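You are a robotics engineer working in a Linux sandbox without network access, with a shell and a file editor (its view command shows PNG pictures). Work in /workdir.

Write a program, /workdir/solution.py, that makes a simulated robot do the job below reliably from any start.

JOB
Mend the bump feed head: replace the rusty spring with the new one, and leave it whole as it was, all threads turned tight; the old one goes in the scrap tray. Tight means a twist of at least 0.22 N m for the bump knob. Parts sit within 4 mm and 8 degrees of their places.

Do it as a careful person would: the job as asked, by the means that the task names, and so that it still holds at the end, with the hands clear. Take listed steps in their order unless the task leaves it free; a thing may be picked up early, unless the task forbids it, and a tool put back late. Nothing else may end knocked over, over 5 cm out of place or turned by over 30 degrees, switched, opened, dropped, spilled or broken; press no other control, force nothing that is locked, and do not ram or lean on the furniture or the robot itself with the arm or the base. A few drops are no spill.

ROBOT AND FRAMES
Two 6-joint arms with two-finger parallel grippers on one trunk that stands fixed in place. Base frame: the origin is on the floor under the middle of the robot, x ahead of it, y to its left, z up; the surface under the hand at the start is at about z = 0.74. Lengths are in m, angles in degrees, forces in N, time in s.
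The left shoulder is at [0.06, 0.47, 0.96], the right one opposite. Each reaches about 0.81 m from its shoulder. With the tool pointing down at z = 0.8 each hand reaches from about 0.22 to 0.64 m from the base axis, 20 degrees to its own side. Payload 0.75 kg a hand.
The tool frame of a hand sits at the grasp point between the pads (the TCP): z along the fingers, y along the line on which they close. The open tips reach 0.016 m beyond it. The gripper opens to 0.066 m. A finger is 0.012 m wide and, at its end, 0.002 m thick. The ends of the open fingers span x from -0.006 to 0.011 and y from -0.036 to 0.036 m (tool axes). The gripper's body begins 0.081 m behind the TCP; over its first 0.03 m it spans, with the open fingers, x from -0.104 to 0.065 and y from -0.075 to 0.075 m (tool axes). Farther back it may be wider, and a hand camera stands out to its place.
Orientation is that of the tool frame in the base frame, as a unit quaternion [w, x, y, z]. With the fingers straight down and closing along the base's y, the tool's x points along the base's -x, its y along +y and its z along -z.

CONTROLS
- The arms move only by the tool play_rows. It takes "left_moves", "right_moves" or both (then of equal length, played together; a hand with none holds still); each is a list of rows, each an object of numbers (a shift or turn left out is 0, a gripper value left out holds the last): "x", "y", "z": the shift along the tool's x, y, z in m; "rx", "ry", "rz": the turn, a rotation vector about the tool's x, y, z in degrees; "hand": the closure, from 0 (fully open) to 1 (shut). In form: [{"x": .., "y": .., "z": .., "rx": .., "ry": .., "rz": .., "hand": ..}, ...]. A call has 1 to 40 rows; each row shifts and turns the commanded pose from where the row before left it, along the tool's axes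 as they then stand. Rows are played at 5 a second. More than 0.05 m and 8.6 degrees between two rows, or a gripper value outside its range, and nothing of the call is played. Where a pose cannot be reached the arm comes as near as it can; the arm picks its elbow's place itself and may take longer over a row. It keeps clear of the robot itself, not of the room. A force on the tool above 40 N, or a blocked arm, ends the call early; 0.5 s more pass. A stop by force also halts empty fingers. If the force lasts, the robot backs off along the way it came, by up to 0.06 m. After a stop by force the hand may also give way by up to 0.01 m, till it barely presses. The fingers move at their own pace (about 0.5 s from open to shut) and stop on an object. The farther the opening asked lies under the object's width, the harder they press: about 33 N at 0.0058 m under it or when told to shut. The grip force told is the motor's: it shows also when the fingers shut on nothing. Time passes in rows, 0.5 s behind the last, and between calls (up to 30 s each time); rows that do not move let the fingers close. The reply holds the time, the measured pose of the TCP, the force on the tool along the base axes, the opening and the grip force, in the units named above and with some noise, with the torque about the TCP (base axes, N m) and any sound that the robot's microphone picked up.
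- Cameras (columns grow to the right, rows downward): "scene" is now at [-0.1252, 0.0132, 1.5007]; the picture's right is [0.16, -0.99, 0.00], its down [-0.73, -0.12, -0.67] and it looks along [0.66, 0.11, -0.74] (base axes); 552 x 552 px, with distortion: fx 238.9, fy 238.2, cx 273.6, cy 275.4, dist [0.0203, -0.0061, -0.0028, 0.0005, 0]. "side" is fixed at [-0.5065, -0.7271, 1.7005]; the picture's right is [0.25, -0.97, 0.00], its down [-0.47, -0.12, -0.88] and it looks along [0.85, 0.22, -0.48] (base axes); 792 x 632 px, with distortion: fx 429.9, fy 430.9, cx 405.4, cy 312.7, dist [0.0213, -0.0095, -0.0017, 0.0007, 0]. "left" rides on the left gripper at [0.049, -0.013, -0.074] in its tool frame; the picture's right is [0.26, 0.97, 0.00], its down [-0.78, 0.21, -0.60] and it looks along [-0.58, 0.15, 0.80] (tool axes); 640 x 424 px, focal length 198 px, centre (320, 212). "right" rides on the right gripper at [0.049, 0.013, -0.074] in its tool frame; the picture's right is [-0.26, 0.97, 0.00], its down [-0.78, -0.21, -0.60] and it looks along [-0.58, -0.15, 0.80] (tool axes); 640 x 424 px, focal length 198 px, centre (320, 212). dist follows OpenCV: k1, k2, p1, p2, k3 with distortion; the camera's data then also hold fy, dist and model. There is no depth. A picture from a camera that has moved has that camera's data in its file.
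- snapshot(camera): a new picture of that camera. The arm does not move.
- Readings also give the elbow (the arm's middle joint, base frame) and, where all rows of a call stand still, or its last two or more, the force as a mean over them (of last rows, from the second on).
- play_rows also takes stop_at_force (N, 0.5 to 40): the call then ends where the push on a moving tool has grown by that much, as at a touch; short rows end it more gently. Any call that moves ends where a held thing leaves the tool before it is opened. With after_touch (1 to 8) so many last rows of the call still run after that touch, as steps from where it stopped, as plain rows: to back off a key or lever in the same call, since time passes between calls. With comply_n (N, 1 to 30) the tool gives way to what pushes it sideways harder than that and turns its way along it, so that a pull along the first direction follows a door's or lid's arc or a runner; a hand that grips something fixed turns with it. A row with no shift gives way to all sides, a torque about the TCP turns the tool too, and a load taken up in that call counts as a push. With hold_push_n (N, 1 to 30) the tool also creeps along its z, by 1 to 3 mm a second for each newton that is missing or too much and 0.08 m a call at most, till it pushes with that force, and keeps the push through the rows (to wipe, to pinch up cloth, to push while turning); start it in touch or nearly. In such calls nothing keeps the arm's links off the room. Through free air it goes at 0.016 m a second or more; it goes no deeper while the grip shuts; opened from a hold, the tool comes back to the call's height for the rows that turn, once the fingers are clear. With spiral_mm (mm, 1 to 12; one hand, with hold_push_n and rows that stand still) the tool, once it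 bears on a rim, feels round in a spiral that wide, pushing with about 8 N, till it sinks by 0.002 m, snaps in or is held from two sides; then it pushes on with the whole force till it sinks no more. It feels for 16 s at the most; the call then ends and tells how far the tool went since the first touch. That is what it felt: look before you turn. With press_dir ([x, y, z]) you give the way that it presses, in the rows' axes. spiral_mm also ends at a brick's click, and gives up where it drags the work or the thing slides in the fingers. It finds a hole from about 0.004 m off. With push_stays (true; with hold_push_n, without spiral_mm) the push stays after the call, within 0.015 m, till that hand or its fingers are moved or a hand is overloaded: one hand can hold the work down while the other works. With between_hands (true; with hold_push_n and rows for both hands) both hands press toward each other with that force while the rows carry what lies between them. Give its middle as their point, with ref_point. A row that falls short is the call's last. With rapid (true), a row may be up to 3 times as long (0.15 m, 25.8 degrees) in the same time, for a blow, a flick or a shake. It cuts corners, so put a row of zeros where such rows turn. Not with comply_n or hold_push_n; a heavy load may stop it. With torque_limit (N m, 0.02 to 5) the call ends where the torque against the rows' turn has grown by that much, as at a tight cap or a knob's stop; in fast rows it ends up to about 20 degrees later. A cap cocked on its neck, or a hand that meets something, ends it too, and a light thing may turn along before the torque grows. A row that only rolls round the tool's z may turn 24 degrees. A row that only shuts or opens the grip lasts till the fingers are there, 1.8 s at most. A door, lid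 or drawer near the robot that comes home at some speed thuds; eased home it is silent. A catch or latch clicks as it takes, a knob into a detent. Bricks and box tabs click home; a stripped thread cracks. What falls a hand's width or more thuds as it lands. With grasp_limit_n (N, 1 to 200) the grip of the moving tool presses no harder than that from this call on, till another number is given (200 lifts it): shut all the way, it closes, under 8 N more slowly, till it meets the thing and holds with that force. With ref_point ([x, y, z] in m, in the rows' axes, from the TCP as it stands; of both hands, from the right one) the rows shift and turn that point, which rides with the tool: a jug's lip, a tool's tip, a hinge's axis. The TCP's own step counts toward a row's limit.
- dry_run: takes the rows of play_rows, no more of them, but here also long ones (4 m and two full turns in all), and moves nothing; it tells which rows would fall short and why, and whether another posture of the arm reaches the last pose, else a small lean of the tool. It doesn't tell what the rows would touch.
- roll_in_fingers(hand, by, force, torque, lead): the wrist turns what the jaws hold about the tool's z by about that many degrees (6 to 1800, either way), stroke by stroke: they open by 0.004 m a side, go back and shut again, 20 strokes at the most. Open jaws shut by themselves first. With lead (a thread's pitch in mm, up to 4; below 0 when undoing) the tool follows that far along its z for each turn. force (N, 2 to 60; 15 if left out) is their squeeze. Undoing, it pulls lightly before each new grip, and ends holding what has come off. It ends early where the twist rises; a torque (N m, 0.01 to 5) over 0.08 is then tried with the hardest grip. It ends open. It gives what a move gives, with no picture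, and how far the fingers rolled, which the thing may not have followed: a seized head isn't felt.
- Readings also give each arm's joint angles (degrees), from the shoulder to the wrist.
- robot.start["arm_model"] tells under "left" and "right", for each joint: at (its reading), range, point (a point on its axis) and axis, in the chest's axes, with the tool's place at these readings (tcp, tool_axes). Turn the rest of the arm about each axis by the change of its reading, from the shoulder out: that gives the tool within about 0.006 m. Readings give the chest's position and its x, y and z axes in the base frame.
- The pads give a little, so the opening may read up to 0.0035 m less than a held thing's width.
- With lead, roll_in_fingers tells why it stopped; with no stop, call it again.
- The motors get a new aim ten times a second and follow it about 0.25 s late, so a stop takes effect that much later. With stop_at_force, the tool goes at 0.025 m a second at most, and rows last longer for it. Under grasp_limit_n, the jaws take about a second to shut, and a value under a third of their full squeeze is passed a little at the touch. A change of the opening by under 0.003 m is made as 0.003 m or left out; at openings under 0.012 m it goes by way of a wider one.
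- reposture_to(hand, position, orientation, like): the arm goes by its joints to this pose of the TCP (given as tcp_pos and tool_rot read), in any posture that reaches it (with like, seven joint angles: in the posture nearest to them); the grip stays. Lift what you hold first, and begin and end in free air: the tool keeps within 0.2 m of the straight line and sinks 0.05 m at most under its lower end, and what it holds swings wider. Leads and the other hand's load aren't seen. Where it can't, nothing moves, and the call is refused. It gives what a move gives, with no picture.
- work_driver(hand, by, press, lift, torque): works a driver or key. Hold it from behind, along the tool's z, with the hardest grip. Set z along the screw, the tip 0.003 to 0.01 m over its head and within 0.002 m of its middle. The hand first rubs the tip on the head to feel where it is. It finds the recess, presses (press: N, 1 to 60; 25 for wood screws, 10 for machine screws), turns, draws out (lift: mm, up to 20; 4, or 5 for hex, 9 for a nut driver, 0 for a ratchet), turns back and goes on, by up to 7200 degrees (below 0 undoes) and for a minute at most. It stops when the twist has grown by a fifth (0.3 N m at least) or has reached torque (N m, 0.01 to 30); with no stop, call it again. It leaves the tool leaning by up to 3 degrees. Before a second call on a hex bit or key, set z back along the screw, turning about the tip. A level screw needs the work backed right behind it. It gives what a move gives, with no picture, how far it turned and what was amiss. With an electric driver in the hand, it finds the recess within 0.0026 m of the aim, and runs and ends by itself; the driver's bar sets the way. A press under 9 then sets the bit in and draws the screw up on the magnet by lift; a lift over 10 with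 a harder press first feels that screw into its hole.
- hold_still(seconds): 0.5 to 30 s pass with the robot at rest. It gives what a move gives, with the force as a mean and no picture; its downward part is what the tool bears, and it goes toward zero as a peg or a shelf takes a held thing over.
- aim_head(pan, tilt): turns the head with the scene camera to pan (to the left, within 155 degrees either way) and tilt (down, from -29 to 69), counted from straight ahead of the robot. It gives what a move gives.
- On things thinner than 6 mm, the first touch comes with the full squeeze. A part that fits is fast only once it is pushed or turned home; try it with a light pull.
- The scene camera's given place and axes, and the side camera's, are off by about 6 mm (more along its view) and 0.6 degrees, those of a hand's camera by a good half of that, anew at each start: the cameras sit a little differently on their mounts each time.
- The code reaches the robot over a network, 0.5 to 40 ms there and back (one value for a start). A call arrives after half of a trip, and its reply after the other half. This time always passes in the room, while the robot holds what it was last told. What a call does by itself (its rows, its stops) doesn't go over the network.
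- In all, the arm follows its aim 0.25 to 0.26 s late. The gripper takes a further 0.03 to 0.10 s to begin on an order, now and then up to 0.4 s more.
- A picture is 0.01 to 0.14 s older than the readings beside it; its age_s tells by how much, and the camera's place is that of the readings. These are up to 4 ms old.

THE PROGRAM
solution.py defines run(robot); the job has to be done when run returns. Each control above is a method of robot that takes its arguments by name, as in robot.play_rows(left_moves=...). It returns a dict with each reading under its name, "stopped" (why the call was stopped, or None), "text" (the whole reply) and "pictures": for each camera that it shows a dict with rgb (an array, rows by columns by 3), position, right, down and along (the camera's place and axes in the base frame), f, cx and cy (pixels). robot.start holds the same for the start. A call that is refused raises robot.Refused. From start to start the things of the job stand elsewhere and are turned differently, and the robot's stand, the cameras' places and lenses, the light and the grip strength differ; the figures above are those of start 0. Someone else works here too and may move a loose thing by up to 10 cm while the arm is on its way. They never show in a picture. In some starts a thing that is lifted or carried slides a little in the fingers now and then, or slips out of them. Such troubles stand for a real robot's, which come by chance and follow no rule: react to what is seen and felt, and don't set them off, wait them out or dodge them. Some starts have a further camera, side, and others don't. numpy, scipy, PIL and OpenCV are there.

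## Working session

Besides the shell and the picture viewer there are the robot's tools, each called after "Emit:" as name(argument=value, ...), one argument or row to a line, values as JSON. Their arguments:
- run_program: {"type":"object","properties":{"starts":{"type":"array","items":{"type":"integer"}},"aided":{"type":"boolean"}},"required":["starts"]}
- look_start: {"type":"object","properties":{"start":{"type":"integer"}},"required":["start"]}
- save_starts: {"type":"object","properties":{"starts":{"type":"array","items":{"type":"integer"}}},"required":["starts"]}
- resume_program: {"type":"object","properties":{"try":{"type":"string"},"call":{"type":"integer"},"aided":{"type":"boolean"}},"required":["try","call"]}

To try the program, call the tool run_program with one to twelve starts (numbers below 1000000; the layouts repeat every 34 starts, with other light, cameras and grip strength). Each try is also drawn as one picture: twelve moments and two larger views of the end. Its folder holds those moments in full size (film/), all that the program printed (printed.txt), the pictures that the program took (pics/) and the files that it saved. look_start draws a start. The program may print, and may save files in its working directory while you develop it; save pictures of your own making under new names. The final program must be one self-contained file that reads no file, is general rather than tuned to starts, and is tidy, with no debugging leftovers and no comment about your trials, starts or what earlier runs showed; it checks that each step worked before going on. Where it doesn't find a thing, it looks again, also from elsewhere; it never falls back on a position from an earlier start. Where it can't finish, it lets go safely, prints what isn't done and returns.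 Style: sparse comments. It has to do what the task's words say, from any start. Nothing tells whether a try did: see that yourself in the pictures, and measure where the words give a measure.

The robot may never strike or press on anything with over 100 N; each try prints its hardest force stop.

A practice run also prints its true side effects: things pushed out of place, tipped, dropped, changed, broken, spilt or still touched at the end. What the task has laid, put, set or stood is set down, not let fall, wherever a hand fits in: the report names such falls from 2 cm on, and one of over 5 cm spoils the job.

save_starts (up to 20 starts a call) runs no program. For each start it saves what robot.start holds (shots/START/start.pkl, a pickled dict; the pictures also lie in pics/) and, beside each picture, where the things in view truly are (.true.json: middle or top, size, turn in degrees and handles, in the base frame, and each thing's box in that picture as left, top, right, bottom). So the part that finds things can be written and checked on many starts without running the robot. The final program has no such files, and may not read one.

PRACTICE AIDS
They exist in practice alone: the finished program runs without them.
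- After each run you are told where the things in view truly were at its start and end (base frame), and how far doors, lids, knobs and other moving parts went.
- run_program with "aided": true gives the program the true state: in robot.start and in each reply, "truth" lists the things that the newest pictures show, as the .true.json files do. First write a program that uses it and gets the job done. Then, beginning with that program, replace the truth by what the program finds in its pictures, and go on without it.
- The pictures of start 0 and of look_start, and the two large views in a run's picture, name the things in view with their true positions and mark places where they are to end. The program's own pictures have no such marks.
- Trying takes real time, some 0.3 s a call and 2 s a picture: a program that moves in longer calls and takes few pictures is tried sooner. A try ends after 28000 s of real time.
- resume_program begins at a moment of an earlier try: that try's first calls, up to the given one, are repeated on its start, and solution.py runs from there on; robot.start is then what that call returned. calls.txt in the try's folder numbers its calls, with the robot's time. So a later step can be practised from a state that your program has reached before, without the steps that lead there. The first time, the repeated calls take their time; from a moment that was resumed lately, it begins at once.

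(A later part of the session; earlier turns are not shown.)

```bash
cd /workdir; cat dev/e_job.py
```

```text
STACK = ['old spring', 'ring', 'spool', 'cover', 'knob']
REBUILT = ['spring', *STACK[1:]]
# The height of each part's foot (mm) where it meets its guide.
ENTRY = {'spring': 86, 'ring': 86, 'spool': 72, 'cover': 80.4, 'knob': STUD}
LEANS = (0, 12, -12, 24, 34)
HOVER = 45
STROKE = 160
PITCH = 1.35
THREAD = 98.5
# The twist asked for in N m, the wrist's own friction, and a margin.
TIGHT = 0.22 + 0.15 + 0.15


def nominal_grip(name, lean):
    """Where a standing part should lie in the tool frame."""
    pads = frame(UP * (GRIP[name] - 8) * MM, pointing(0, lean))
    return inverse(pads @ frame([-MM * (name != 'knob'), 0, -8 * MM]))


def opening(name):
    return min(OPEN, (WIDTH[name] + 18) * MM)


class Workshop:
    """The two arms, what is known of the things, and the skills of finding, taking and setting down."""

    def __init__(self, robot):
        self.robot, self.chart = robot, Chart()
        self.arms = [Arm(robot, side) for side in ('left', 'right')]
        self.main, self.parked = self.arms[0], set()
        self.head, self.stack, self.latched = None, list(STACK), True
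        self.loose, self.lost, self.yaws = {}, {}, {}
        self.seated, self.swing = [], 0

    def other(self, arm):
        return self.arms[arm is self.arms[0]]

    def seat(self, name):
        return raised(self.head, SEAT[name])

    def things(self, but=()):
        known = assembled(self.head, ['housing', *self.stack]) + list(self.loose.items())
        known += [(arm.held, arm.pose @ arm.grip) for arm in self.arms if arm.held]
        return [(name, T) for name, T in known if name not in but]

    def heights(self, *but):
        return self.chart.heights(self.things([*but, *(arm.held for arm in self.arms)]))

    def look(self, arm, chart=True):
        """Takes a picture, and corrects the arm's pose by what it shows of the head."""
        pic = arm.picture()
        self.register(arm, pic)
        if chart:
            self.chart.add(*plan_view(pic, 0, self.things()))
        return pic

    def register(self, arm, pic):
        fixed = ['housing'] + ['cover'] * self.latched
        for search in (0, 12) if arm.located else (45,):
            arm.locate(pic, assembled(self.head, fixed), self.things([*fixed, 'tray']), search)
            if pic.located:
                break

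    def fit(self, pic, name, T, cov, search=0):
        """A part's pose in the picture, searched for within so many mm of T, and how well it fits."""
        others, middle = self.things([name, 'tray']), apply(T, UP * 10 * MM)
        reach = min(20, int(np.ceil(search * MM * pic.f / norm(middle - pic.pose[:3, 3]))))
        fit = Fit(pic, lambda: pic.edges([(name, T)], others), middle, cov, reach)
        return fit.moved(T), fit.quality * min(1, fit.count / 35)

    def park(self, arm):
        if arm.side not in self.parked:
            self.go(arm, frame([0.28, 0.85 * arm.kin.shoulder[1], TABLE + 0.27], DOWN))
            self.parked.add(arm.side)

    def travel(self, arm, T):
        self.park(self.other(arm))
        self.parked.discard(arm.side)
        self.go(arm, T)

    def clear_height(self, grip=None):
        """The height of the TCP at which the hand, and what it holds, passes over the head."""
        top = SEAT['knob'] + 23 if 'knob' in self.stack else STUD
        return TABLE + (top + 18) * MM + max(16 * MM, 0 if grip is None else grip[2, 3])

    def go(self, arm, T):
        z = self.clear_height(arm.grip if arm.held else None)
        start, end = (frame([*P[:2, 3], max(z, P[2, 3])], P[:3, :3]) for P in (arm.pose, T))
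        if norm(T[:2, 3] - start[:2, 3]) < 25 * MM and abs(heading(inverse(start) @ T @ frame(R=DOWN))) < 20:
            return arm.move(T)
        q = arm.posture(end)
        swing = (0 if q is None else arm.kin.sense * q[5] / DEG) - arm.roll
        if abs(swing) > 80:
            arm.move(start)
            arm.spin(swing)
            start = arm.pose
        corners = [high for high, low in ((start, arm.pose), (end, T)) if high[2, 3] > low[2, 3] + 2 * MM]
        arm.move(*corners, T, step=0.04)

    def viewpoint(self, arm, point, height, swing=0):
        """A pose from which the hand's camera sees this point of the table."""
        out = point[:2] - arm.shoulder[:2]
        for lean in (0, 10, 20, 30):
            rise = TABLE + height * MM + WRIST * np.cos(lean * DEG) - arm.shoulder[2]
            reach = np.sqrt(0.565 ** 2 - rise ** 2) + WRIST * np.sin(lean * DEG)
            wanted = norm(out) - height * MM * np.tan((lean + 5) * DEG)
            if wanted < reach:
                break
        place = arm.shoulder[:2] + out / norm(out) * np.clip(wanted, 0.25, reach)
        return frame([*place, TABLE + height * MM], pointing(bearing(out), lean) @ yawed(-swing))

    def nearest_arm(self, point):
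        return min(self.arms, key=lambda arm: arm.stretch(point))

    def find_head(self):
        T, quality = max((spot_head(arm.first_picture) for arm in self.arms), key=lambda found: found[1])
        for x, y in [(0.4, 0.1), (0.4, -0.1), (0.4, 0.3), (0.4, -0.3), (0.52, 0.15), (0.52, -0.15), (0.28, 0.01)]:
            if quality > 0.45:
                break
            arm = self.nearest_arm(np.array([x, y]))
            self.travel(arm, self.viewpoint(arm, np.array([x, y]), 290))
            T, quality = spot_head(arm.picture())
        if quality <= 0.45:
            raise Failed('the head is not to be seen')
        self.head = on_table(T[:2, 3], bearing(T[:3, 0]))

    def survey(self):
        """Finds the head, gauges both arms on it, and finds the tray, the new spring and the free room."""
        self.find_head()
        centre, pics = self.head[:3, 3], []
        first = self.other(self.nearest_arm(centre))
        for arm in (first, self.other(first)):
            arm.origin = centre
            for height, swing in ((260, 0), (230, 45), (230, -45), (200, 0), (290, 20)):
                self.travel(arm, self.viewpoint(arm, centre, height, swing))
                pic = self.look(arm, chart=False)
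                pics += [(arm, pic)] * pic.located
                if sum(owner is arm for owner, _ in pics) == 3:
                    break
        self.main = self.nearest_arm(centre)
        if not self.main.located:
            raise Failed('the head is not where it was seen')
        missing = [name for name in ('tray', 'spring') if not self.spot(name, [pic for _, pic in pics], centre, 0.45)]
        for _, pic in pics:
            self.chart.add(*plan_view(pic, 0, self.things()))
        for name in missing:
            if not self.search(name, centre, 0.5):
                raise Failed(f'the {name} is not to be seen')

    def spot(self, name, pics, near, within):
        """Finds a loose thing by its tint and shape, and makes sure of a part by its outline."""
        known = self.things([name, 'tray'] if name == 'old spring' else [name])
        views = [plan_view(pic, LOOKS[name][1], known) for pic in pics]
        if name == 'tray':
            found = [one for view in views for one in candidates(name, *view, near, within, 0.65)]
        else:
            places = candidates(name, *blend(views), near, within)
            found = [self.make_out(name, pics, T[:3, 3]) for T, _ in places]
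            if name in self.loose:
                T, quality = self.make_out(name, pics, self.loose[name][:3, 3])
                tinted = any(score > 0.4 and norm(P[:2, 3] - T[:2, 3]) < 9 * MM for P, score in places)
                found.append((T, max(quality, min(quality + 0.16 * tinted, 0.43))))
        T, quality = max(found, key=lambda one: one[1], default=(None, 0))
        if quality > 0.42:
            self.loose[name] = T
        return quality > 0.42

    def make_out(self, name, pics, place):
        """The pose of a part that stands near place, and how well it fits most of the pictures."""
        R = yawed(self.yaws.get(name, 0))
        fits = [self.fit(pic, name, frame(place, R), spread([4, 4, 1.5], 0.7), 10) for pic in pics]
        fits = sorted((one for one in fits if one[1] > 0), key=lambda one: one[1]) or fits
        T, quality = fits[len(fits) // 2]
        return frame(T[:3, 3], R), quality

    def search(self, name, near, within, views=7):
        """Looks for a thing from above, at one place after another."""
        offsets = [np.zeros(3), *(within * 0.55 * yawed(yaw)[:, 0] for yaw in (180, -90, 90, 0, -135, 135))]
        for offset in offsets[:views]:
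            point = np.clip(near + offset, [0.25, -0.45, 0], [0.55, 0.45, 1])
            arm = self.nearest_arm(point)
            self.travel(arm, self.viewpoint(arm, point, 260))
            if self.spot(name, [self.look(arm)], near, within):
                return True
        return False

    def lose(self, name, place):
        self.lost[name] = place
        self.loose.pop(name, None)
        if name in self.stack:
            self.stack.remove(name)

    def see(self, arm, name):
        """Finds a loose thing anew; tells by how many mm it is off the place where it was taken to be."""
        was = self.loose[name][:3, 3]
        if not self.spot(name, [self.look(arm)], was, 0.15):
            self.lose(name, was)
            raise Failed(f'the {name} is not where it was')
        return norm(self.loose[name][:2, 3] - was[:2]) / MM

    def stance(self, arm, name, place, grip, heights):
        """The tool's pose, clear of other things, for a part that stands at place and lies at grip in the hand."""
        base, points, options = frame(place) @ inverse(grip), hand_points(opening(name)), []
        natural = bearing(place - arm.shoulder) - heading(base)
        for swing in range(-90, 91, 15):
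            T = twisted(base, np.r_[0, 0, 0, UP * (natural + swing) * DEG], place)
            options.append((abs(swing - self.swing) / 15 + max(0, overlap(heights, apply(T, points)) + 8), T))
        for cost, T in sorted(options, key=lambda option: option[0]):
            high = frame([*T[:2, 3], max(T[2, 3], self.clear_height(grip))], T[:3, :3])
            if arm.posture(high) is not None and arm.posture(T, opening(name)) is not None:
                return cost, T
        return np.inf, None

    def ways_to_take(self, name):
        """Each arm and lean that reaches a loose part, the easiest first."""
        heights, place, ways = widened(self.heights(name)), self.loose[name][:3, 3], []
        for arm in self.arms:
            for lean in LEANS:
                cost, T = self.stance(arm, name, place, nominal_grip(name, lean), heights)
                if T is not None:
                    ways.append((cost + abs(lean) / 2 + 8 * (arm is not self.main or lean != 0), arm, lean, T))
        if not ways:
            raise Failed(f'the {name} is out of reach')
        return [way[1:] for way in sorted(ways, key=lambda way: way[0])]

    def take(self, name, suits=lambda arm, lean: True):
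        """Picks a loose part up, if it can be in a way that suits; returns the arm and its lean."""
        for _ in range(6):
            ways = self.ways_to_take(name)
            arm, lean, T = next((way for way in ways if suits(*way[:2])), ways[0])
            reach = inverse(self.loose[name]) @ T
            self.travel(arm, raised(T, HOVER))
            if self.see(arm, name) > 12:
                continue
            was = self.loose[name]
            arm.set_gap(opening(name))
            arm.move(raised(was @ reach, 24), step=0.015)
            self.spot(name, [self.look(arm, chart=False)], was[:3, 3], 0.1)
            part = self.loose[name]
            if norm(part[:2, 3] - was[:2, 3]) < 5 * MM:
                self.grasp(arm, name, part, part @ reach)
                arm.grip[1, 3] = 0
                del self.loose[name]
                return arm, lean
            arm.move(raised(arm.pose, 25))
        raise Failed(f'the {name} could not be taken')

    def grasp(self, arm, name, part, T):
        try:
            arm.move(raised(T, 6), T, step=0.01)
            arm.settle(T, 1.5)
            if arm.pose[2, 3] > T[2, 3] + 6 * MM:
                raise Failed(f'the fingers do not get round the {name}')
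            self.close_on(arm, name, part)
        except Failed:
            self.lose(name, part[:3, 3])
            raise

    def close_on(self, arm, name, part, force=200):
        arm.set_gap(0, force)
        if not -6 < arm.gap / MM - WIDTH[name] < 2.5:
            raise Failed(f'the fingers did not close on the {name}')
        arm.held, arm.grip = name, inverse(arm.pose) @ part

    def check_grip(self, arm):
        """Finds how the part lies in the fingers: much as before, unless it has clearly slid."""
        pic, name, best = self.look(arm), arm.held, 0.35
        R, part = np.kron(np.eye(2), pic.tool[:3, :3]), pic.tool @ arm.grip
        guesses = [(0, spread([2, 1, 2], 0.6), 2, 0), (0, spread([5, 1, 5], [1, 8, 1]), 8, 0.06)]
        # A spring's coils look alike at many heights.
        guesses += [(drop, spread([2, 1, 2.5], [0.6, 2, 0.6]), 3, 0.2 if 'spring' in name else 0.06)
                    for drop in range(4, 21, 4)]
        for drop, cov, search, doubt in guesses:
            T, quality = self.fit(pic, name, raised(part, -drop), R @ cov @ R.T, search)
            if quality - doubt > best:
                best, arm.grip = quality - doubt, inverse(pic.tool) @ T

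    def foot(self, arm):
        """The height of the held part's foot over the table, in mm."""
        return ((arm.pose @ arm.grip)[2, 3] - TABLE) / MM

    def bears(self, arm, step, force, correction=np.zeros(6)):
        """One step down; tells whether the held part now bears on something."""
        sunk = -arm.step(-step, correction)
        return arm.force[2] > force + 6 * (sunk > 0.6 * step)

    def lower(self, arm, height, force=7):
        """Lowers the held part till it bears on something, which is expected at about this height."""
        while self.foot(arm) > height - 14 and arm.force[2] < force + 6:
            if self.bears(arm, np.clip(self.foot(arm) - height - 3, np.clip(5 * arm.give, 2, 4), 8), force):
                break

    def release(self, arm):
        gap, arm.held = opening(arm.held) if arm.held else max(arm.gap + 18 * MM, 40 * MM), None
        arm.set_gap(gap)
        arm.move(raised(arm.pose, HOVER), step=0.015)

    def set_down(self, arm, T, wary=True):
        """Sets the held part down with the tool at T. A wary hand keeps it where it bears too early or too late."""
        name, height = arm.held, ((T @ arm.grip)[2, 3] - TABLE) / MM
        self.travel(arm, raised(T, 22))
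        self.check_grip(arm)
        self.lower(arm, height)
        if abs(height - self.foot(arm)) > 5:
            self.check_grip(arm)
        if abs(height - self.foot(arm)) < 8:
            arm.correct_height((height - self.foot(arm)) * MM)
        elif wary:
            arm.goal = arm.q
            arm.step(HOVER)
            return False
        part = arm.pose @ arm.grip
        self.yaws[name] = bearing(part[:3, 0])
        self.loose[name] = frame([*part[:2, 3], TABLE + height * MM], yawed(self.yaws[name]))
< truncated lines 317-330 >
....held, self.heights(), self.head[:2, 3]
        toward = arm.shoulder[:2] - centre
        near = centre + 0.12 * toward / norm(toward) if taker is arm else np.array([0.33, 0.0])
        room, places = depth_in(heights == 0)[::4, ::4] - LOOKS[name][0], GRID[::4, ::4]
        lean = tilt(frame(R=DOWN) @ arm.grip)
        spare = [(0.575 + WRIST * np.sin(slant * DEG) - one.stretch(places)) / MM
                 for one, slant in ((arm, lean), (taker, 0))]
        cost = norm(places - near, axis=2) / MM + 6 * np.maximum(0, max(22, 55 - LOOKS[name][0]) - room)
        cost += 6 * np.maximum(0, 15 - spare[1]) + 4 * np.maximum(0, 225 - (places[..., 0] - arm.shoulder[0]) / MM)
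        cost[(room < 12) | (spare[0] < 0)] = np.inf
        heights, options = widened(heights), []
        for index in np.argsort(cost, None)[:90:3]:
            if np.isfinite(cost.flat[index]):
                place = np.r_[places.reshape(-1, 2)[index], TABLE]
                setting, T = self.stance(arm, name, place, arm.grip, heights)
                taking = min(20, self.stance(taker, name, place, nominal_grip(name, 0), heights)[0])
                options.append((cost.flat[index] + 8 * (setting + taking), T))
                if max(setting, taking) < 3:
                    break
        cost, T = min(options, key=lambda option: option[0], default=(0, None))
        if T is None:
            raise Failed(f'there is no room for the {name}')
        return T


class Repair(Workshop):
    """The work on the head itself."""

    def over_head(self, arm, height):
        """The tool's pose that has the held part upright on the head's axis, its foot at this height."""
        part = arm.pose @ arm.grip
        axis = np.cross(part[:3, 2], UP)
        upright = turn(axis / (norm(axis) + 1e-12) * tilt(part) * DEG)
        return frame(raised(self.head, height)[:3, 3], upright @ part[:3, :3]) @ inverse(arm.grip)

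    def off_axis(self, arm):
        return difference(self.over_head(arm, self.foot(arm)), arm.pose)

    def head_stance(self, name):
        grip = nominal_grip(name, 0)
        yaw = bearing(self.head[:3, 3] - self.main.shoulder) + self.swing
        return frame(self.seat(name)[:3, 3], yawed(yaw)) @ inverse(grip)

    def on_arbor(self, pic, name):
        """A part's pose on the head's axis, seated or caught higher up, or None."""
        T, quality = self.fit(pic, name, self.seat(name), spread([1.5, 1.5, 2.5], 3))
        if quality < 0.6:
            caught = max((self.fit(pic, name, raised(self.head, height), spread([2, 2, 4], 15), 4)
                          for height in np.arange(SEAT[name] + 6, STUD, 6)), key=lambda one: one[1])
            if caught[1] > quality + 0.15 or quality < 0.4:
                T, quality = caught
        return T if quality > 0.4 and norm(T[:2, 3] - self.head[:2, 3]) < 8 * MM else None

    def inspect(self, name):
        T = self.head_stance(name)
        self.travel(self.main, raised(T, max(35, (self.clear_height() - T[2, 3]) / MM)))
        return self.on_arbor(self.look(self.main), name)

    def draw(self, name):
        """Takes the topmost part out of the head."""
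        arm, part, seat = self.main, self.inspect(name), self.seat(name)
        if part is None:
            self.lose(name, seat[:3, 3])
            raise Failed(f'the {name} is not to be seen in the head')
        if part[2, 3] - seat[2, 3] < 4 * MM:
            part = seat
        T = frame(apply(part, UP * 5 * MM) - apply(seat, UP * 5 * MM)) @ self.head_stance(name)
        arm.set_gap(opening(name))
        arm.move(raised(T, 18), step=0.015)
        self.grasp(arm, name, part, T)
        if name == 'knob':
            self.unscrew(arm)
        elif name == 'cover':
            self.latched = False
            if not self.pull(arm, 32):
                raise Failed('the cover does not come off')
        self.stack.remove(name)
        self.lift_out(arm)

    def take_off(self, name):
        if name in self.stack:
            self.draw(name)
            self.check_grip(self.main)
            if name == 'old spring':
                self.discard(self.main)
            else:
                self.put_aside(self.main, self.main)

    def lift_out(self, arm):
        """Draws the held part straight up till it is clear of the stud."""
        arm.goal, step, height = arm.q, 6, STUD + 10
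        while self.foot(arm) < height:
            arm.step(min(step, height + 4 - self.foot(arm)), 0.5 * self.off_axis(arm) * (np.arange(6) < 2))
            if arm.force[2] < -16:
                self.stack.append(arm.held)
                raise Failed(f'the {arm.held} is stuck')
            step *= 1.6

    def pull(self, arm, force):
        """Pulls on the held part till the reading shows this force; tells whether it came free."""
        risen = 0.0
        while risen < 3.5:
            if arm.force[2] < -force:
                return False
            risen += arm.step(np.clip(4 * arm.give, 1.5, 4))
        return True

    def regrip(self, arm, roll, height, force=200):
        """Opens, turns the hand back to this roll and takes the knob again, its foot at this height."""
        place, arm.held = raised(self.head, height + GRIP['knob'])[:3, 3], None
        arm.set_gap(OPEN)
        if norm(arm.pose[:2, 3] - place[:2]) > 5 * MM:
            arm.move(frame(place, pointing(heading(arm.pose))))
        arm.spin(roll - arm.roll)
        arm.settle(frame(place, pointing(heading(arm.pose))), 2)
        self.close_on(arm, 'knob', raised(self.head, height), force)

    def unscrew(self, arm):
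        height = self.foot(arm)
        for _ in range(16):
            rise = PITCH * (STROKE - arm.roll) / 360
            arm.spin(STROKE - arm.roll, rise)
            height = min(height + rise, THREAD)
            if height > THREAD - 4 and self.pull(arm, 9):
                return
            self.regrip(arm, -STROKE, height)
        raise Failed('the knob does not come off')

    def tray_stance(self, arm, grip):
        heights, tray = widened(self.heights('tray', 'old spring')), self.loose['tray']
        places = [apply(tray, np.array([x, y, 4]) * MM) for x in (0, -14, 14, -27, 27) for y in (0, -12, 12)]
        for place in sorted(places, key=lambda place: norm(place - tray[:3, 3])):
            if arm.stretch(place) < 0.6 + WRIST * np.sin(tilt(frame(R=DOWN) @ grip) * DEG):
                cost, T = self.stance(arm, 'old spring', place, grip, heights)
                if cost < 12:
                    return T
        return None

    def in_tray(self):
        offset = apply(inverse(self.loose['tray']), self.loose['old spring'][:3, 3])
        return all(abs(offset[:2]) < (TRAY[:2] - 10) * MM)

    def discard(self, arm):
        """Sets the old spring into the tray, or where the other arm can take it on."""
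        for _ in range(4):
            T = self.tray_stance(arm, arm.grip)
            if T is None:
                break
            self.travel(arm, frame([*T[:2, 3], self.clear_height(arm.grip)], T[:3, :3]))
            if self.see(arm, 'tray') < 10:
                T = self.tray_stance(arm, arm.grip)
                if T is not None and self.set_down(arm, T):
                    return
        self.put_aside(arm, self.nearest_arm(self.loose['tray'][:3, 3]))

    def scrap(self, name):
        def reaches_tray(arm, lean):
            return self.tray_stance(arm, nominal_grip(name, lean)) is not None

        self.take_off(name)
        for _ in range(5):
            place = self.loose['tray'][:3, 3]
            arm = self.nearest_arm(place)
            self.travel(arm, self.viewpoint(arm, place, 200))
            if self.in_tray():
                self.see(arm, name)
            self.see(arm, 'tray')
            if self.in_tray():
                return
            self.discard(self.take(name, reaches_tray)[0])
        raise Failed('the old spring is not in the tray')

    def fetch(self, name):
        """Gets a loose part into the main hand, by way of a nearer spot if need be."""
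        for count in range(5):
            arm, lean = self.take(name, lambda arm, lean: arm is self.main or count % 2 == 0)
            if arm is self.main and lean == 0:
                return
            self.put_aside(arm, self.main)
        raise Failed(f'the {name} cannot be brought to the head')

    def steer(self, arm, height, aside=np.zeros(6)):
        """Lowers the held part in short steps, edging it onto the head's axis; tells whether nothing stopped it."""
        entry = ENTRY[arm.held]
        while self.foot(arm) > height + 1.5:
            error = self.off_axis(arm) + aside
            gain = 0.7 * (norm(error[:2]) > 0.5 * MM and self.foot(arm) > entry)
            if self.bears(arm, np.clip(self.foot(arm) - max(height, entry + 4), 2.5, 5), TOUCH, gain * error):
                return False
        return True

    def wriggle(self, arm):
        """Twists a part that has caught on an edge; tells whether it slid on."""
        for degrees in (-22, 22):
            arm.spin(degrees)
        return arm.force[2] < TOUCH

    def thread_on(self, arm):
        """Lowers the held part over the stud to its place. Where it catches, it is tried a little to one side."""
        name, entry = arm.held, ENTRY[arm.held]
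        rest = {'knob': THREAD, 'cover': SEAT['cover'] + 3}.get(name, SEAT[name])
        for peck in range(10):
            self.lift_out(arm)
            self.check_grip(arm)
            arm.move(self.over_head(arm, STUD + 16))
            self.steer(arm, entry + 13)
            self.check_grip(arm)
            aside = np.r_[yawed(137 * peck)[:, 0] * 0.35 * MM * np.sqrt(peck), 0, 0, 0]
            if self.steer(arm, entry - 4.5, aside) or self.wriggle(arm):
                self.lower(arm, rest, 7 if name == 'knob' else 9)
            if self.foot(arm) < rest + (1.7 if name == 'knob' else 4.5):
                return
        self.seated = self.seated[:-1]
        raise Failed(f'the {name} does not go on')

    def put_on(self, name):
        arm = self.main
        if name in self.stack:
            self.draw(name)
        else:
            self.fetch(name)
        T = self.seat(name) @ inverse(arm.grip)
        if name in ('spring', 'knob') or arm.posture(T) is None or abs(arm.posture(T)[5]) > 140 * DEG:
            T = self.head_stance(name)
        self.travel(arm, raised(T, STUD + 18 - SEAT[name]))
        if name == 'knob':
            arm.spin(STROKE - arm.roll)
        self.thread_on(arm)
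        if name == 'knob':
            self.screw_on(arm)
        else:
            if name == 'cover':
                self.press_home(arm)
            self.stack.append(name)
        self.release(arm)
        if name == 'knob':
            arm.spin(-arm.roll)
        part = self.on_arbor(self.look(arm), name)
        if part is None or part[2, 3] - self.seat(name)[2, 3] > (3 if name in ('cover', 'knob') else 4.5) * MM:
            raise Failed(f'the {name} is not seated')
        self.latched = 'cover' in self.stack
        self.seated.append(name)

    def build(self, *names):
        """Puts the parts on in their order. One on which the next would not go is put on anew."""
        for name in names[len(self.seated):]:
            self.put_on(name)

    def press_home(self, arm):
        while arm.force[2] < 36 and self.foot(arm) > SEAT['cover'] - 8:
            arm.step(-3 * arm.give)
            if arm.heard('snap', 'click'):
                return
        arm.ease()
        if self.pull(arm, 8):
            raise Failed('the cover does not click home')

    def screw_on(self, arm):
        """Runs the knob down with a soft grip, which slips at its seat, and then turns it tight slowly."""
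        height = THREAD
        for stroke in range(16):
            start = arm.roll
            free = arm.spin(-STROKE - start, PITCH * (-STROKE - start) / 360, torque_limit=0.12)
            height = max(height + PITCH * (arm.roll - start) / 360, SEAT['knob'])
            if stroke == 0:
                if self.pull(arm, 9):
                    raise Failed('the thread has not caught')
                self.stack.append('knob')
            elif not free or height == SEAT['knob']:
                self.regrip(arm, 0, height)
                if self.tighten(arm):
                    return
            self.regrip(arm, STROKE, height, 10)
        raise Failed('the knob does not get tight')

    def tighten(self, arm):
        twist = 0.0
        for _ in range(16):
            arm.spin(-np.clip(2.5 * (TIGHT - twist), 0.5, 1))
            twist = arm.value('ft_torque')[2]
            if twist > TIGHT:
                return True
        return False

    def empty_hands(self):
        for arm in self.arms:
            if arm.dropped:
                self.lose(arm.dropped, (arm.pose @ arm.grip)[:3, 3])
            if arm.held and arm.held not in self.stack:
                if norm(self.off_axis(arm)[:2]) < 15 * MM:
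                    self.lift_out(arm)
                self.check_grip(arm)
                self.put_aside(arm, self.main)
            elif arm.held or arm.dropped or arm.pose[2, 3] < self.clear_height():
                arm.dropped = None
                self.release(arm)

    def retrieve(self, name, place):
        """Finds a thing that has fallen or been moved: on the table, or back on the arbor."""
        if not self.search(name, place, 0.2, views=1):
            over_arbor = name != 'tray' and 'knob' not in self.stack and norm(place[:2] - self.head[:2, 3]) < 0.12
            if over_arbor and self.inspect(name) is not None:
                self.stack.append(name)
            elif not self.search(name, place, 0.35):
                raise Failed(f'the {name} is not to be seen')
        del self.lost[name]

    def withdraw(self):
        for arm in self.arms:
            self.park(arm)

    def attempt(self, step, *names):
        """Does a step, putting things in order and starting it afresh after each mishap."""
        for count in range(8):
            self.swing = (0, 0, 25, -25)[count % 4]
            try:
                if count or any(arm.held for arm in self.arms):
                    self.empty_hands()
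                for name in [*names, *['tray'] * ('old spring' in names)]:
                    if name in self.lost:
                        self.retrieve(name, self.lost[name])
                return step(*names)
            except (Failed, self.robot.Refused) as trouble:
                last = trouble
        raise Failed(last)

    def steps(self):
        return [('finding the things', self.survey, ()),
                *((f'taking the {name} out', self.take_off, (name,)) for name in reversed(STACK)),
                ('scrapping the old spring', self.scrap, ('old spring',)),
                *((f'putting the {name} in', self.build, REBUILT[:i + 1]) for i, name in enumerate(REBUILT)),
                ('checking the scrap tray', self.scrap, ('old spring',))]
```

```bash
cd /workdir; sed -n 314,332p dev/e_job.py; cat dev/f_run.py; cat dev/main.py; cat dev/dbg.py; cat dev/a_geom.py
```

```text
        part = arm.pose @ arm.grip
        self.yaws[name] = bearing(part[:3, 0])
        self.loose[name] = frame([*part[:2, 3], TABLE + height * MM], yawed(self.yaws[name]))
        self.release(arm)
        self.see(arm, name)
        return True

    def put_aside(self, arm, taker):
        T = self.free_spot(arm, taker)
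        if not self.set_down(arm, T):
            self.chart.block((T @ arm.grip)[:3, 3], LOOKS[arm.held][0] + 10)
            self.check_grip(arm)
            self.set_down(arm, self.free_spot(arm, taker), wary=False)

    def free_spot(self, arm, taker):
        """The tool's pose for setting the held part down, where the taker can pick it up."""
        name, heights, centre = arm.held, self.heights(), self.head[:2, 3]
        toward = arm.shoulder[:2] - centre
        near = centre + 0.12 * toward / norm(toward) if taker is arm else np.array([0.33, 0.0])


def run(robot):
    job = Repair(robot)
    steps = job.steps()
    while steps:
        what, step, names = steps[0]
        try:
            job.attempt(step, *names)
        except Failed as trouble:
            print(f'Trouble in {what}: {trouble}.')
            # The head can be rebuilt all the same, and the last step tries the scrapping again.
            if step != job.scrap or len(steps) == 1:
                break
        del steps[0]
    try:
        job.attempt(job.withdraw)
    except Failed as trouble:
        print(f'The hands are not clear: {trouble}.')
    print(f'Not done: {", ".join(what for what, _, _ in steps)}.' if steps else 'The head is mended.')


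def run(robot):
    robot=Rob(robot); t0=time.time(); first=0
    if RESUME:
        job,first,G_['calls']=restore(RESUME,robot)
    else: job=Repair(robot)
    G_['job']=job
    try:
        for k,(what,step,args) in list(enumerate(job.steps()))[first:LAST]:
            dump(f's{k}.pkl',job,k,G_['calls']); log('=====',k,what)
            job.attempt(step,*args)
            if k==0:
                say('head',job.head[:2,3]*1e3,job.main.side,{n:(str(rel(T)[:2]),round(bearing(T[:3,0]))) for n,T in job.loose.items()}); chart_png(job,'chart0.png')
        if LAST is None:
            job.attempt(job.withdraw)
        else: dump(f's{LAST}.pkl',job,LAST,G_['calls'])
        say('DONE')
    except Exception as e:
        say('FAILED in',k,what,repr(e)); log(traceback.format_exc())
    flush()
    if job.head is not None: chart_png(job,'chart1.png')
    say('real',round(time.time()-t0),'cpu',round(time.process_time()))


import pickle, os, time, functools, traceback
np.set_printoptions(precision=1, suppress=True, linewidth=220)
SC=np.r_[[1e3]*3,[57.3]*3]
G_={'calls':0,'truth':{},'n':0,'fits':[],'t':0,'job':None}
TN={'spring':'new spring','old spring':'rusty spring','ring':'thrust ring','spool':'wound spool','cover':'head cover','knob':'bump knob','tray':'scrap tray'}
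LOG=[None]
def log(*a):
    if LOG[0] is None: LOG[0]=open('log.txt','w')
    print(f"{G_['calls']:4d} {G_['t']:5.0f}",*a,file=LOG[0],flush=True)
def say(*a): print(f"[{G_['calls']} {G_['t']:.0f}s]",*a); log('#',*a)
class Rob:
    def __init__(s,r): s.r=r; s.start=r.start; s.Refused=r.Refused; s.note(r.start)
    def note(s,rep):
        G_['t']=rep.get('t',G_['t'])
        for t in rep.get('truth',[]):
            if 'centre' in t and t['name']!='leaflet':
                old=G_['truth'].get(t['name']); G_['truth'][t['name']]=t
                if old is None or norm(np.subtract(old['centre'],t['centre']))>.0015 or abs(old['tilt']-t['tilt'])>2: log('      TRUTH',t['name'],t['centre'],'yaw',t['yaw'],'tilt',t['tilt'],t['foot_top_z'])
    def __getattr__(s,k):
        def f(**kw):
            rep=getattr(s.r,k)(**kw); G_['calls']+=1; s.note(rep); return rep
        return f
def extra(r):
    return [l for l in r['text'].split('\n') if not any(k in l for k in ('_tcp_pos','_tool_rot','_contact_force','_ft_torque','_finger_','_joint angles','_elbow','chest ','head pan','joints allow','stops so far','stopped in row','_mean force')) and not l.startswith('t: ')] or ''
def rel(T):
    J=G_['job']; o=J.head[:3,3] if J is not None and J.head is not None else np.array([0,0,TABLE]); return (T[:3,3]-o)*1e3
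def overlay(pic, fits, name, sc=2):
    im = (255*(pic.rgb[:,:,::-1]/255.)**.75).astype(np.uint8)
    im = cv2.resize(im, None, fx=sc, fy=sc, interpolation=cv2.INTER_CUBIC)
    cs,_ = cv2.findContours(cv2.resize(pic.hidden,None,fx=sc,fy=sc), cv2.RETR_LIST, cv2.CHAIN_APPROX_SIMPLE); cv2.drawContours(im, cs, -1, (255,0,255), 1)
    for f in fits:
        if not f.count: continue
        for u, h in zip(pic.project(f.points, twisted(f.start, f.x, f.about)), f.hits):
            cv2.circle(im, tuple((((u+.5)*sc-.5)*16).clip(-9e4,9e4).round().astype(int)), 14, (0,255,0) if h > .3 else (255,255,0), -1, cv2.LINE_AA, 4)
    cv2.imwrite(name, im)
def dump(name, *objs):
    class P(pickle.Pickler):
        def persistent_id(s, o):
            if isinstance(o,Rob): return 'robot'
            if isinstance(o, type) and o.__name__ in globals() and globals()[o.__name__] is o and o.__module__==Arm.__module__: return 'cls:'+o.__name__
    with open(name, 'wb') as f: P(f, 2).dump(objs)
def restore(name, robot):
    class U(pickle.Unpickler):
        def persistent_load(s, k): return robot if k == 'robot' else globals()[k[4:]]
    return U(open(name, 'rb')).load()
def hook(cls,name):
    def deco(g):
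        f=getattr(cls,name)
        setattr(cls,name,functools.wraps(f)(lambda *a,**k: g(f,*a,**k)))
    return deco
@hook(Arm,'play')
def _(f,A,rows,**o):
    try: return f(A,rows,**o)
    finally:
        who=[x.name for x in traceback.extract_stack(limit=14) if x.name not in ('_','<lambda>','drive','follow','play','ease','move')]
        log('  ',A.side[0],'.'.join(who[-2:]),len(rows),'p',rel(A.pose),'e',(difference(A.pose,A.true_pose(A.goal))*SC)[:3],'F',A.force.round().astype(int),'Tz',A.value('ft_torque')[2],'gap',round(A.gap*1e3,1),f'foot {((A.pose@A.grip)[2,3]-TABLE)*1e3:.1f}' if A.held else '',(A.reply['stopped'] or '')[:200],extra(A.reply))
        if A.reply['stopped'] and 'torque grew' not in A.reply['stopped'] or 'out of reach' in A.reply['text']: say('STOP',(A.reply['stopped'] or '')[:100],extra(A.reply))
@hook(Fit,'__init__')
def _(f,F,*a,**k):
    f(F,*a,**k); G_['fits'].append(F)
def flush():
    fs=G_['fits']; G_['fits']=[]
    for pic in {id(f.pic):f.pic for f in fs if hasattr(f.pic,'no')}.values():
        mine=[f for f in fs if f.pic is pic]; overlay(pic,mine[:1]+sorted(mine[1:],key=lambda f:f.quality)[-1:],f'o{pic.no:03d}.jpg')
@hook(Arm,'picture')
def _(f,A,*a):
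    flush(); pic=f(A,*a); pic.no=G_['calls']; return pic
@hook(Workshop,'register')
def _(f,J,A,pic):
    f(J,A,pic); F=G_['fits'][-1]; log(' LOOK',A.side[0],pic.located,round(F.quality,2),F.count,F.x*SC)
    if KEEP:
        np.savez_compressed(f'k{pic.no:03d}.npz',rgb=pic.rgb,f=pic.f,centre=pic.centre,pose=pic.pose,tool=pic.tool,hidden=pic.hidden,head=J.head,names=[n for n,_ in J.things()],poses=[T for _,T in J.things()])
@hook(Workshop,'fit')
def _(f,J,pic,name,T,*a):
    r=f(J,pic,name,T,*a); log(' FIT',name,round(r[1],2),G_['fits'][-1].count,'from',rel(T),'to',rel(r[0]),'tilt',round(tilt(r[0]),1)); return r
_cand=candidates
def candidates(name,*a,**k):
    r=_cand(name,*a,**k); log(' CAND',name,[(str(rel(T)[:2]),round(bearing(T[:3,0])),round(float(s),2)) for T,s in r]); return r
def chart_png(J,name):
    h=J.heights(); im=np.dstack([J.chart.seen*100,J.chart.taken*150,np.clip(h*2+60*(h>0),0,255)])[::-1,::-1]; cv2.imwrite(name,im.astype(np.uint8))
KEEP=True
_fi=Failed.__init__
def _finit(s,*a): _fi(s,*a); say('MISHAP',*a)
Failed.__init__=_finit
"""Mend a bump feed head: strip it, swap the rusty spring for the new one and rebuild it.

The arms' readings are off by millimetres and degrees, so every grasp and fit is steered by
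the hand cameras: outlines of the known parts are fitted to the pictures.
"""
import cv2
import numpy as np
from scipy.spatial.transform import Rotation

MM = 1e-3
DEG = np.pi / 180
TABLE = 0.74
UP = np.array([0.0, 0.0, 1.0])
DOWN = np.diag([-1.0, 1.0, -1.0])
norm = np.linalg.norm


class Failed(Exception):
    """A step did not work."""


def frame(p=(0, 0, 0), R=np.eye(3)):
    T = np.eye(4)
    T[:3, :3], T[:3, 3] = R, p
    return T


def inverse(T):
    return frame(-T[:3, :3].T @ T[:3, 3], T[:3, :3].T)


def apply(T, points):
    return points @ T[:3, :3].T + T[:3, 3]


def turn(vector):
    return Rotation.from_rotvec(vector).as_matrix()


def rotvec(R):
    return Rotation.from_matrix(R).as_rotvec()


def yawed(degrees):
    return turn(UP * degrees * DEG)


def twisted(T, x, about=None):
    """T shifted by x[:3] and turned by x[3:] about a point (its own origin by default)."""
    about = T[:3, 3] if about is None else about
    R = turn(x[3:])
    return frame(about - R @ about + x[:3], R) @ T


def difference(A, B):
    """The twist that takes B to A."""
    return np.r_[A[:3, 3] - B[:3, 3], rotvec(A[:3, :3] @ B[:3, :3].T)]


def spread(mm, degrees):
    return np.diag(np.r_[np.broadcast_to(mm, 3) * MM, np.broadcast_to(degrees, 3) * DEG] ** 2)


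def ramp(x, low, high):
    return np.clip((x - low) / (high - low), 0, 1)


def bearing(v):
    return np.arctan2(v[1], v[0]) / DEG


def tilt(T):
    return np.arccos(np.clip(T[2, 2], -1, 1)) / DEG


def on_table(xy, yaw=0.0):
    return frame([xy[0], xy[1], TABLE], yawed(yaw))


def pointing(yaw, lean=0.0):
    """The tool's axes: fingers down, leaning ahead by lean, the camera looking along yaw."""
    return yawed(yaw) @ turn([0, -lean * DEG, 0]) @ DOWN


def raised(T, mm):
    return frame(UP * mm * MM) @ T


def heading(T):
    """The tool's yaw in degrees: 0 where its camera looks straight ahead."""
    return np.arctan2(-T[0, 1], T[1, 1]) / DEG
```

```bash
cd /workdir; cat dev/c_arm.py
```

```text
JOINTS = [0, 1, 3, 4, 5, 6]
LEAST_MOVE = np.array([0.025, 0.04, 0.05, 0.04, 0.04, 0.5]) * DEG
SLACK = np.array([0.28, 0.63, 0.45, 0.25, 0.12, 0.33]) * DEG
TOUCH = 6.5
OPEN = 0.066
WRIST = 0.2
# The robot's own base, which no part of a hand may enter: up to this x and this height.
BASE = np.array([0.176, np.inf, TABLE + 0.095])


class Kinematics:
    def __init__(self, start, side):
        model = start['arm_model'][side]
        chest = np.array(start['chest position'])
        self.zero = np.array(model['at'])[JOINTS] * DEG
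        self.limits = np.array(model['range'])[JOINTS] * DEG
        self.points = np.array(model['point'])[JOINTS] + chest
        self.axes = np.array(model['axis'])[JOINTS]
        self.axes /= norm(self.axes, axis=1)[:, None]
        self.tool = frame(model['tcp'] + chest, turn(rotvec(np.array(model['tool_axes']).T)))
        self.shoulder = self.points[1]
        self.sense = -np.sign(self.axes[5] @ self.tool[:3, 2])

    def forward(self, q):
        """The tool's pose and the Jacobian."""
        T, axes, points = np.eye(4), [], []
        for point, axis, R in zip(self.points, self.axes, turn(self.axes * (q - self.zero)[:, None])):
            axes.append(T[:3, :3] @ axis)
            points.append(apply(T, point))
            T = T @ frame(point - R @ point, R)
        T = T @ self.tool
        return T, np.c_[np.cross(axes, T[:3, 3] - points), axes].T

    def solve(self, T, q):
        """Joint angles for pose T, starting from q, or None where it is out of reach."""
        low, high = (self.limits + [3 * DEG, -3 * DEG]).T
        low[2] = 26 * DEG
        for _ in range(40):
            now, J = self.forward(q)
            error = difference(T, now)
            if norm(error) < 1e-6:
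                return q
            step = np.linalg.solve(J.T @ J + 1e-7 * np.eye(6), J.T @ error)
            q = np.clip(q + step * min(1, 0.4 / abs(step).max()), low, high)
        return None


class Arm:
    """One arm: moves to true poses, making up for joint friction and for errors in the readings."""

    def __init__(self, robot, side):
        self.robot, self.side = robot, side
        self.kin = Kinematics(robot.start, side)
        self.take(robot.start)
        self.aim = self.goal = self.q
        self.held = self.grip = self.dropped = None
        # Each joint stops short of its aim by a lag, plus a slack against the way that it moved.
        self.lag, self.slack = np.zeros(6), SLACK.copy()
        self.friction_doubt = np.array([np.diag([0.6 * DEG, 0.2 * s]) ** 2 for s in SLACK])
        self.origin, self.shoulder, self.located = np.array([0.4, 0.0, TABLE]), self.kin.shoulder, False
        sd = np.r_[[1.5 * DEG] * 6, [30 * MM] * 2, 3 * MM, 5 * DEG, [0.4 * MM] * 3, [0.2 * DEG] * 3,
                   [0.01] * 9, [3 * DEG] * 9]
        self.weights, self.doubt, self.offset = np.zeros(len(sd)), np.diag(sd ** 2), np.zeros(6)
        shot = robot.start['pictures'].get(side) or robot.snapshot(camera=side)['pictures'][side]
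        self.given_mount = inverse(self.read) @ Picture(shot).given
        self.mount = fit_mount(Picture(shot), self.given_mount, self.gap)
        self.first_picture = self.picture(shot)

    def take(self, reply):
        self.reply = reply
        q, place = np.array(self.value('joint angles'))[JOINTS] * DEG, np.array(self.value('tcp_pos'))
        T, J = self.kin.forward(q)
        J, error = J[:3] / (0.1 * MM), (place - T[:3, 3]) / (0.1 * MM)
        self.q = q + np.linalg.solve(J.T @ J + np.eye(6) / (0.03 * DEG) ** 2, J.T @ error)
        self.read = frame(place, self.kin.forward(self.q)[0][:3, :3])
        self.gap, self.force = self.value('finger_gap'), np.array(self.value('contact_force'))

    def value(self, key):
        return self.reply[f'{self.side}_{key}']

    def basis(self, q):
        """How the error of the read pose depends on joint offsets, on the head's place and on the tool's."""
        T, J = self.kin.forward(q)
        arm, R = T[:3, 3] - self.origin, T[:3, :3]
        place = np.c_[np.eye(6)[:, :3], np.r_[np.cross(UP, arm), UP]]
        return np.c_[J, place, np.kron(np.eye(2), R), np.kron(np.eye(6), arm - 0.12 * UP)]

    def true_pose(self, q):
        return twisted(self.kin.forward(q)[0], self.basis(q) @ self.weights + self.offset)

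    @property
    def pose(self):
        return self.true_pose(self.q)

    @property
    def give(self):
        """How many mm the command must go beyond a touch, up or down, for each newton."""
        return (self.kin.forward(self.q)[1][2] ** 2).sum() / 0.5

    @property
    def roll(self):
        """The last joint's angle, counter-clockwise from above."""
        return self.kin.sense * self.q[5] / DEG

    def joints_for(self, T, q):
        for _ in range(3):
            q = self.kin.solve(twisted(T, -(self.basis(q) @ self.weights + self.offset)), q)
            if q is None:
                return None
        return q

    def posture(self, T, gap=OPEN):
        """Joint angles for a pose that the arm reaches with some bend to spare, or None."""
        if norm(apply(T, -WRIST * UP) - self.shoulder) > 0.64:
            return None
        q = self.joints_for(T, self.q * (np.arange(6) < 5))
        if q is None or q[2] < 32 * DEG or (apply(self.kin.forward(q)[0], hand_points(gap)) < BASE).all(1).any():
            return None
        return q

    def stretch(self, points):
        return norm(points[..., :2] - self.shoulder[:2], axis=-1)

    def neutral(self, q):
        """The aim at which the joints rest at q with no push either way. The shoulder sags with the reach."""
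        reach = norm((self.kin.forward(q)[0][:3, 3] - self.kin.shoulder)[:2])
        return q + self.lag + np.eye(6)[1] * 3 * DEG * (0.37 - reach)

    def picture(self, shot=None):
        pic = Picture(shot or self.robot.snapshot(camera=self.side)['pictures'][self.side])
        q = self.kin.solve(pic.given @ inverse(self.given_mount), self.q)
        pic.q = self.q if q is None else q
        pic.tool = self.true_pose(pic.q)
        pic.pose = pic.tool @ self.mount
        pic.hide_fingers(self.mount, self.gap)
        return pic

    def locate(self, pic, parts, others, search):
        """Corrects the arm's pose by a picture of fixed parts, which the others may hide."""
        B = self.basis(pic.q)
        prior = B @ self.doubt @ B.T + spread(0.5, 0.15)
        tool = twisted(self.kin.forward(pic.q)[0], B @ self.weights)
        pic.pose = tool @ self.mount
        fit = Fit(pic, lambda: pic.edges(parts, others), tool[:3, 3], prior, search)
        pic.located = bool(fit.quality > 0.5 and fit.count > 60)
        if pic.located:
            self.located = True
            gain = self.doubt @ B.T @ np.linalg.inv(prior)
            self.weights = self.weights + gain @ fit.x
            self.doubt = self.doubt - gain @ (prior - fit.cov) @ gain.T
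            self.offset = np.zeros(6)
            self.offset = difference(twisted(tool, fit.x), self.true_pose(pic.q))
            error = self.true_pose(pic.q) - self.kin.forward(pic.q)[0]
            self.shoulder = self.kin.shoulder + apply(error, -WRIST * UP)
        pic.tool = self.true_pose(pic.q)
        pic.pose = pic.tool @ self.mount

    def correct_height(self, error):
        """Corrects the arm's pose by a touch, which shows that the tool is so much higher than reckoned."""
        row = self.basis(self.q)[2]
        gain = self.doubt @ row / (row @ self.doubt @ row + (1.5 * MM) ** 2)
        self.weights, self.doubt = self.weights + gain * error, self.doubt - np.outer(gain, row @ self.doubt)

    def play(self, rows, **options):
        """Plays the rows; tells whether they ran to their end."""
        for i in range(0, len(rows), 40):
            self.take(self.robot.play_rows(**{self.side + '_moves': rows[i:i + 40]}, **options))
            stopped = self.reply['stopped'] or 'out of reach' in self.reply['text']
            if stopped:
                self.aim = self.goal = self.q
                self.friction_doubt[:, 0, 0] += (0.3 * DEG) ** 2
            if self.held and ('left the tool' in self.reply['text'] or self.gap < (WIDTH[self.held] - 8) * MM):
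                self.dropped, self.held = self.held, None
                raise Failed(f'the {self.dropped} has slipped out of the fingers')
            if stopped:
                return False
        return True

    def drive(self, aims, then=(), **options):
        """Plays rows that take the command through these joint angles."""
        poses = [self.kin.forward(q)[0] for q in [self.aim, *aims]]
        rows = []
        for A, B in zip(poses, poses[1:]):
            D = inverse(A) @ B
            count = int(max(norm(D[:3, 3]) / 0.048, norm(rotvec(D[:3, :3])) / (8.4 * DEG))) + 1
            part = rotvec(D[:3, :3]) / count
            for i in range(count):
                values = np.r_[turn(-i * part) @ D[:3, 3] / count, part / DEG]
                rows.append(dict(zip(('x', 'y', 'z', 'rx', 'ry', 'rz'), map(float, values))))
        self.aim = aims[-1]
        return self.play([*rows, *then], **options)

    def follow(self, path, free=True):
        """Moves through joint angles, leading each joint by its friction in the way that it goes."""
        start = self.q if free else self.goal
        lead, aims = (self.aim - self.neutral(start)).clip(-self.slack, self.slack), []
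        for a, b in zip([start, *path], path):
            before, lead = lead, np.where(abs(b - a) > LEAST_MOVE, np.sign(b - a) * self.slack, lead)
            if abs(lead - before)[:5].max() > 0.7 * DEG:
                aims.append(self.neutral(a) + lead)
            aims.append(self.neutral(b) + lead)
        self.goal = path[-1]
        done = self.drive(aims)
        if done and free and abs(self.force[2]) < TOUCH:
            self.learn(start, lead)
        return done

    def learn(self, start, lead):
        drift = 0.03 * DEG + 0.012 * norm((self.q - start)[:5])
        for j, (P, behind) in enumerate(zip(self.friction_doubt, self.aim - self.neutral(self.q))):
            P[0, 0] += drift ** 2
            h = np.array([1, np.sign(lead[j])])
            miss = behind - h[1] * self.slack[j]
            if abs(lead[j]) > 0.99 * self.slack[j] and (h[1] * (self.q - start)[j] > 0.2 * DEG or h[1] * miss > 0):
                gain = P @ h / (h @ P @ h + (0.22 * DEG) ** 2)
                self.lag[j] += gain[0] * miss
                self.slack[j] = np.clip(self.slack[j] + gain[1] * miss, 0.6 * SLACK[j], 1.4 * SLACK[j])
                P -= np.outer(gain, h @ P)

    def line(self, T, q, step):
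        """Joint angles along the straight line from q to T, slowing at its end, or None."""
        now, path = self.true_pose(q), []
        d = difference(T, now)
        rows = max(norm(d[:3]) / step, norm(d[3:]) / (7.5 * DEG))
        shares = list(np.linspace(0, 1, int(rows) + 2)[1:])
        if rows * step > 0.012:
            shares.insert(-1, 1 - 0.25 / len(shares))
        for share in shares:
            q = self.joints_for(twisted(now, d * share), q)
            if q is None:
                return None
            path.append(q)
        return path

    def move(self, *poses, step=0.03, free=True):
        """Straight lines through the poses. A move that is not free starts from the last goal, as in a guide."""
        path = [self.q if free else self.goal]
        for T in poses:
            part = self.line(T, path[-1], step)
            if part is None:
                raise Failed(f'the {self.side} arm cannot reach {T[:3, 3].round(3)}')
            path += part
        if not self.follow(path[1:], free):
            raise Failed(f'the {self.side} arm was stopped')

    def settle(self, T, across):
        for _ in range(3):
            d = difference(T, self.pose)
            if self.force[2] > TOUCH or norm(d[:2]) < across * MM and abs(d[2]) < 1.8 * MM and norm(d[3:5]) < 0.8 * DEG:
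                return
            self.move(T)

    def step(self, rise, correction=np.zeros(6)):
        """Raises the goal by so many mm, whatever holds the tool; tells how far the tool rose."""
        start = self.pose[2, 3]
        self.move(raised(twisted(self.true_pose(self.goal), correction), rise), step=0.004, free=False)
        return (self.pose[2, 3] - start) / MM

    def ease(self, then=(), **options):
        """Takes all push and pull off the tool, where it stands."""
        self.goal = self.q
        return self.drive([self.neutral(self.q)], then, **options)

    def spin(self, degrees, rise=0.0, **options):
        """Turns the last joint, counter-clockwise from above, while the tool rises by so many mm."""
        count = int(abs(degrees) / 23) + 1
        aim = self.aim + np.eye(6)[5] * self.kin.sense * degrees * DEG
        raised_aim = self.kin.solve(self.kin.forward(aim)[0] @ frame(-rise * MM * UP), aim)
        if raised_aim is None:
            raised_aim, rise = aim, 0.0
        self.aim, self.goal = raised_aim, self.goal + raised_aim - self.aim
        row = {'z': -rise * MM / count, 'rz': -float(degrees) / count}
        return self.play([row] * count, **options)

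    def heard(self, *sounds):
        return any(sound in line for line in self.reply['text'].splitlines() if line.startswith('heard')
                   for sound in sounds)

    def set_gap(self, gap, force=200):
        self.ease([{'hand': float(np.clip(1 - gap / OPEN, 0, 1))}], grasp_limit_n=force)
```

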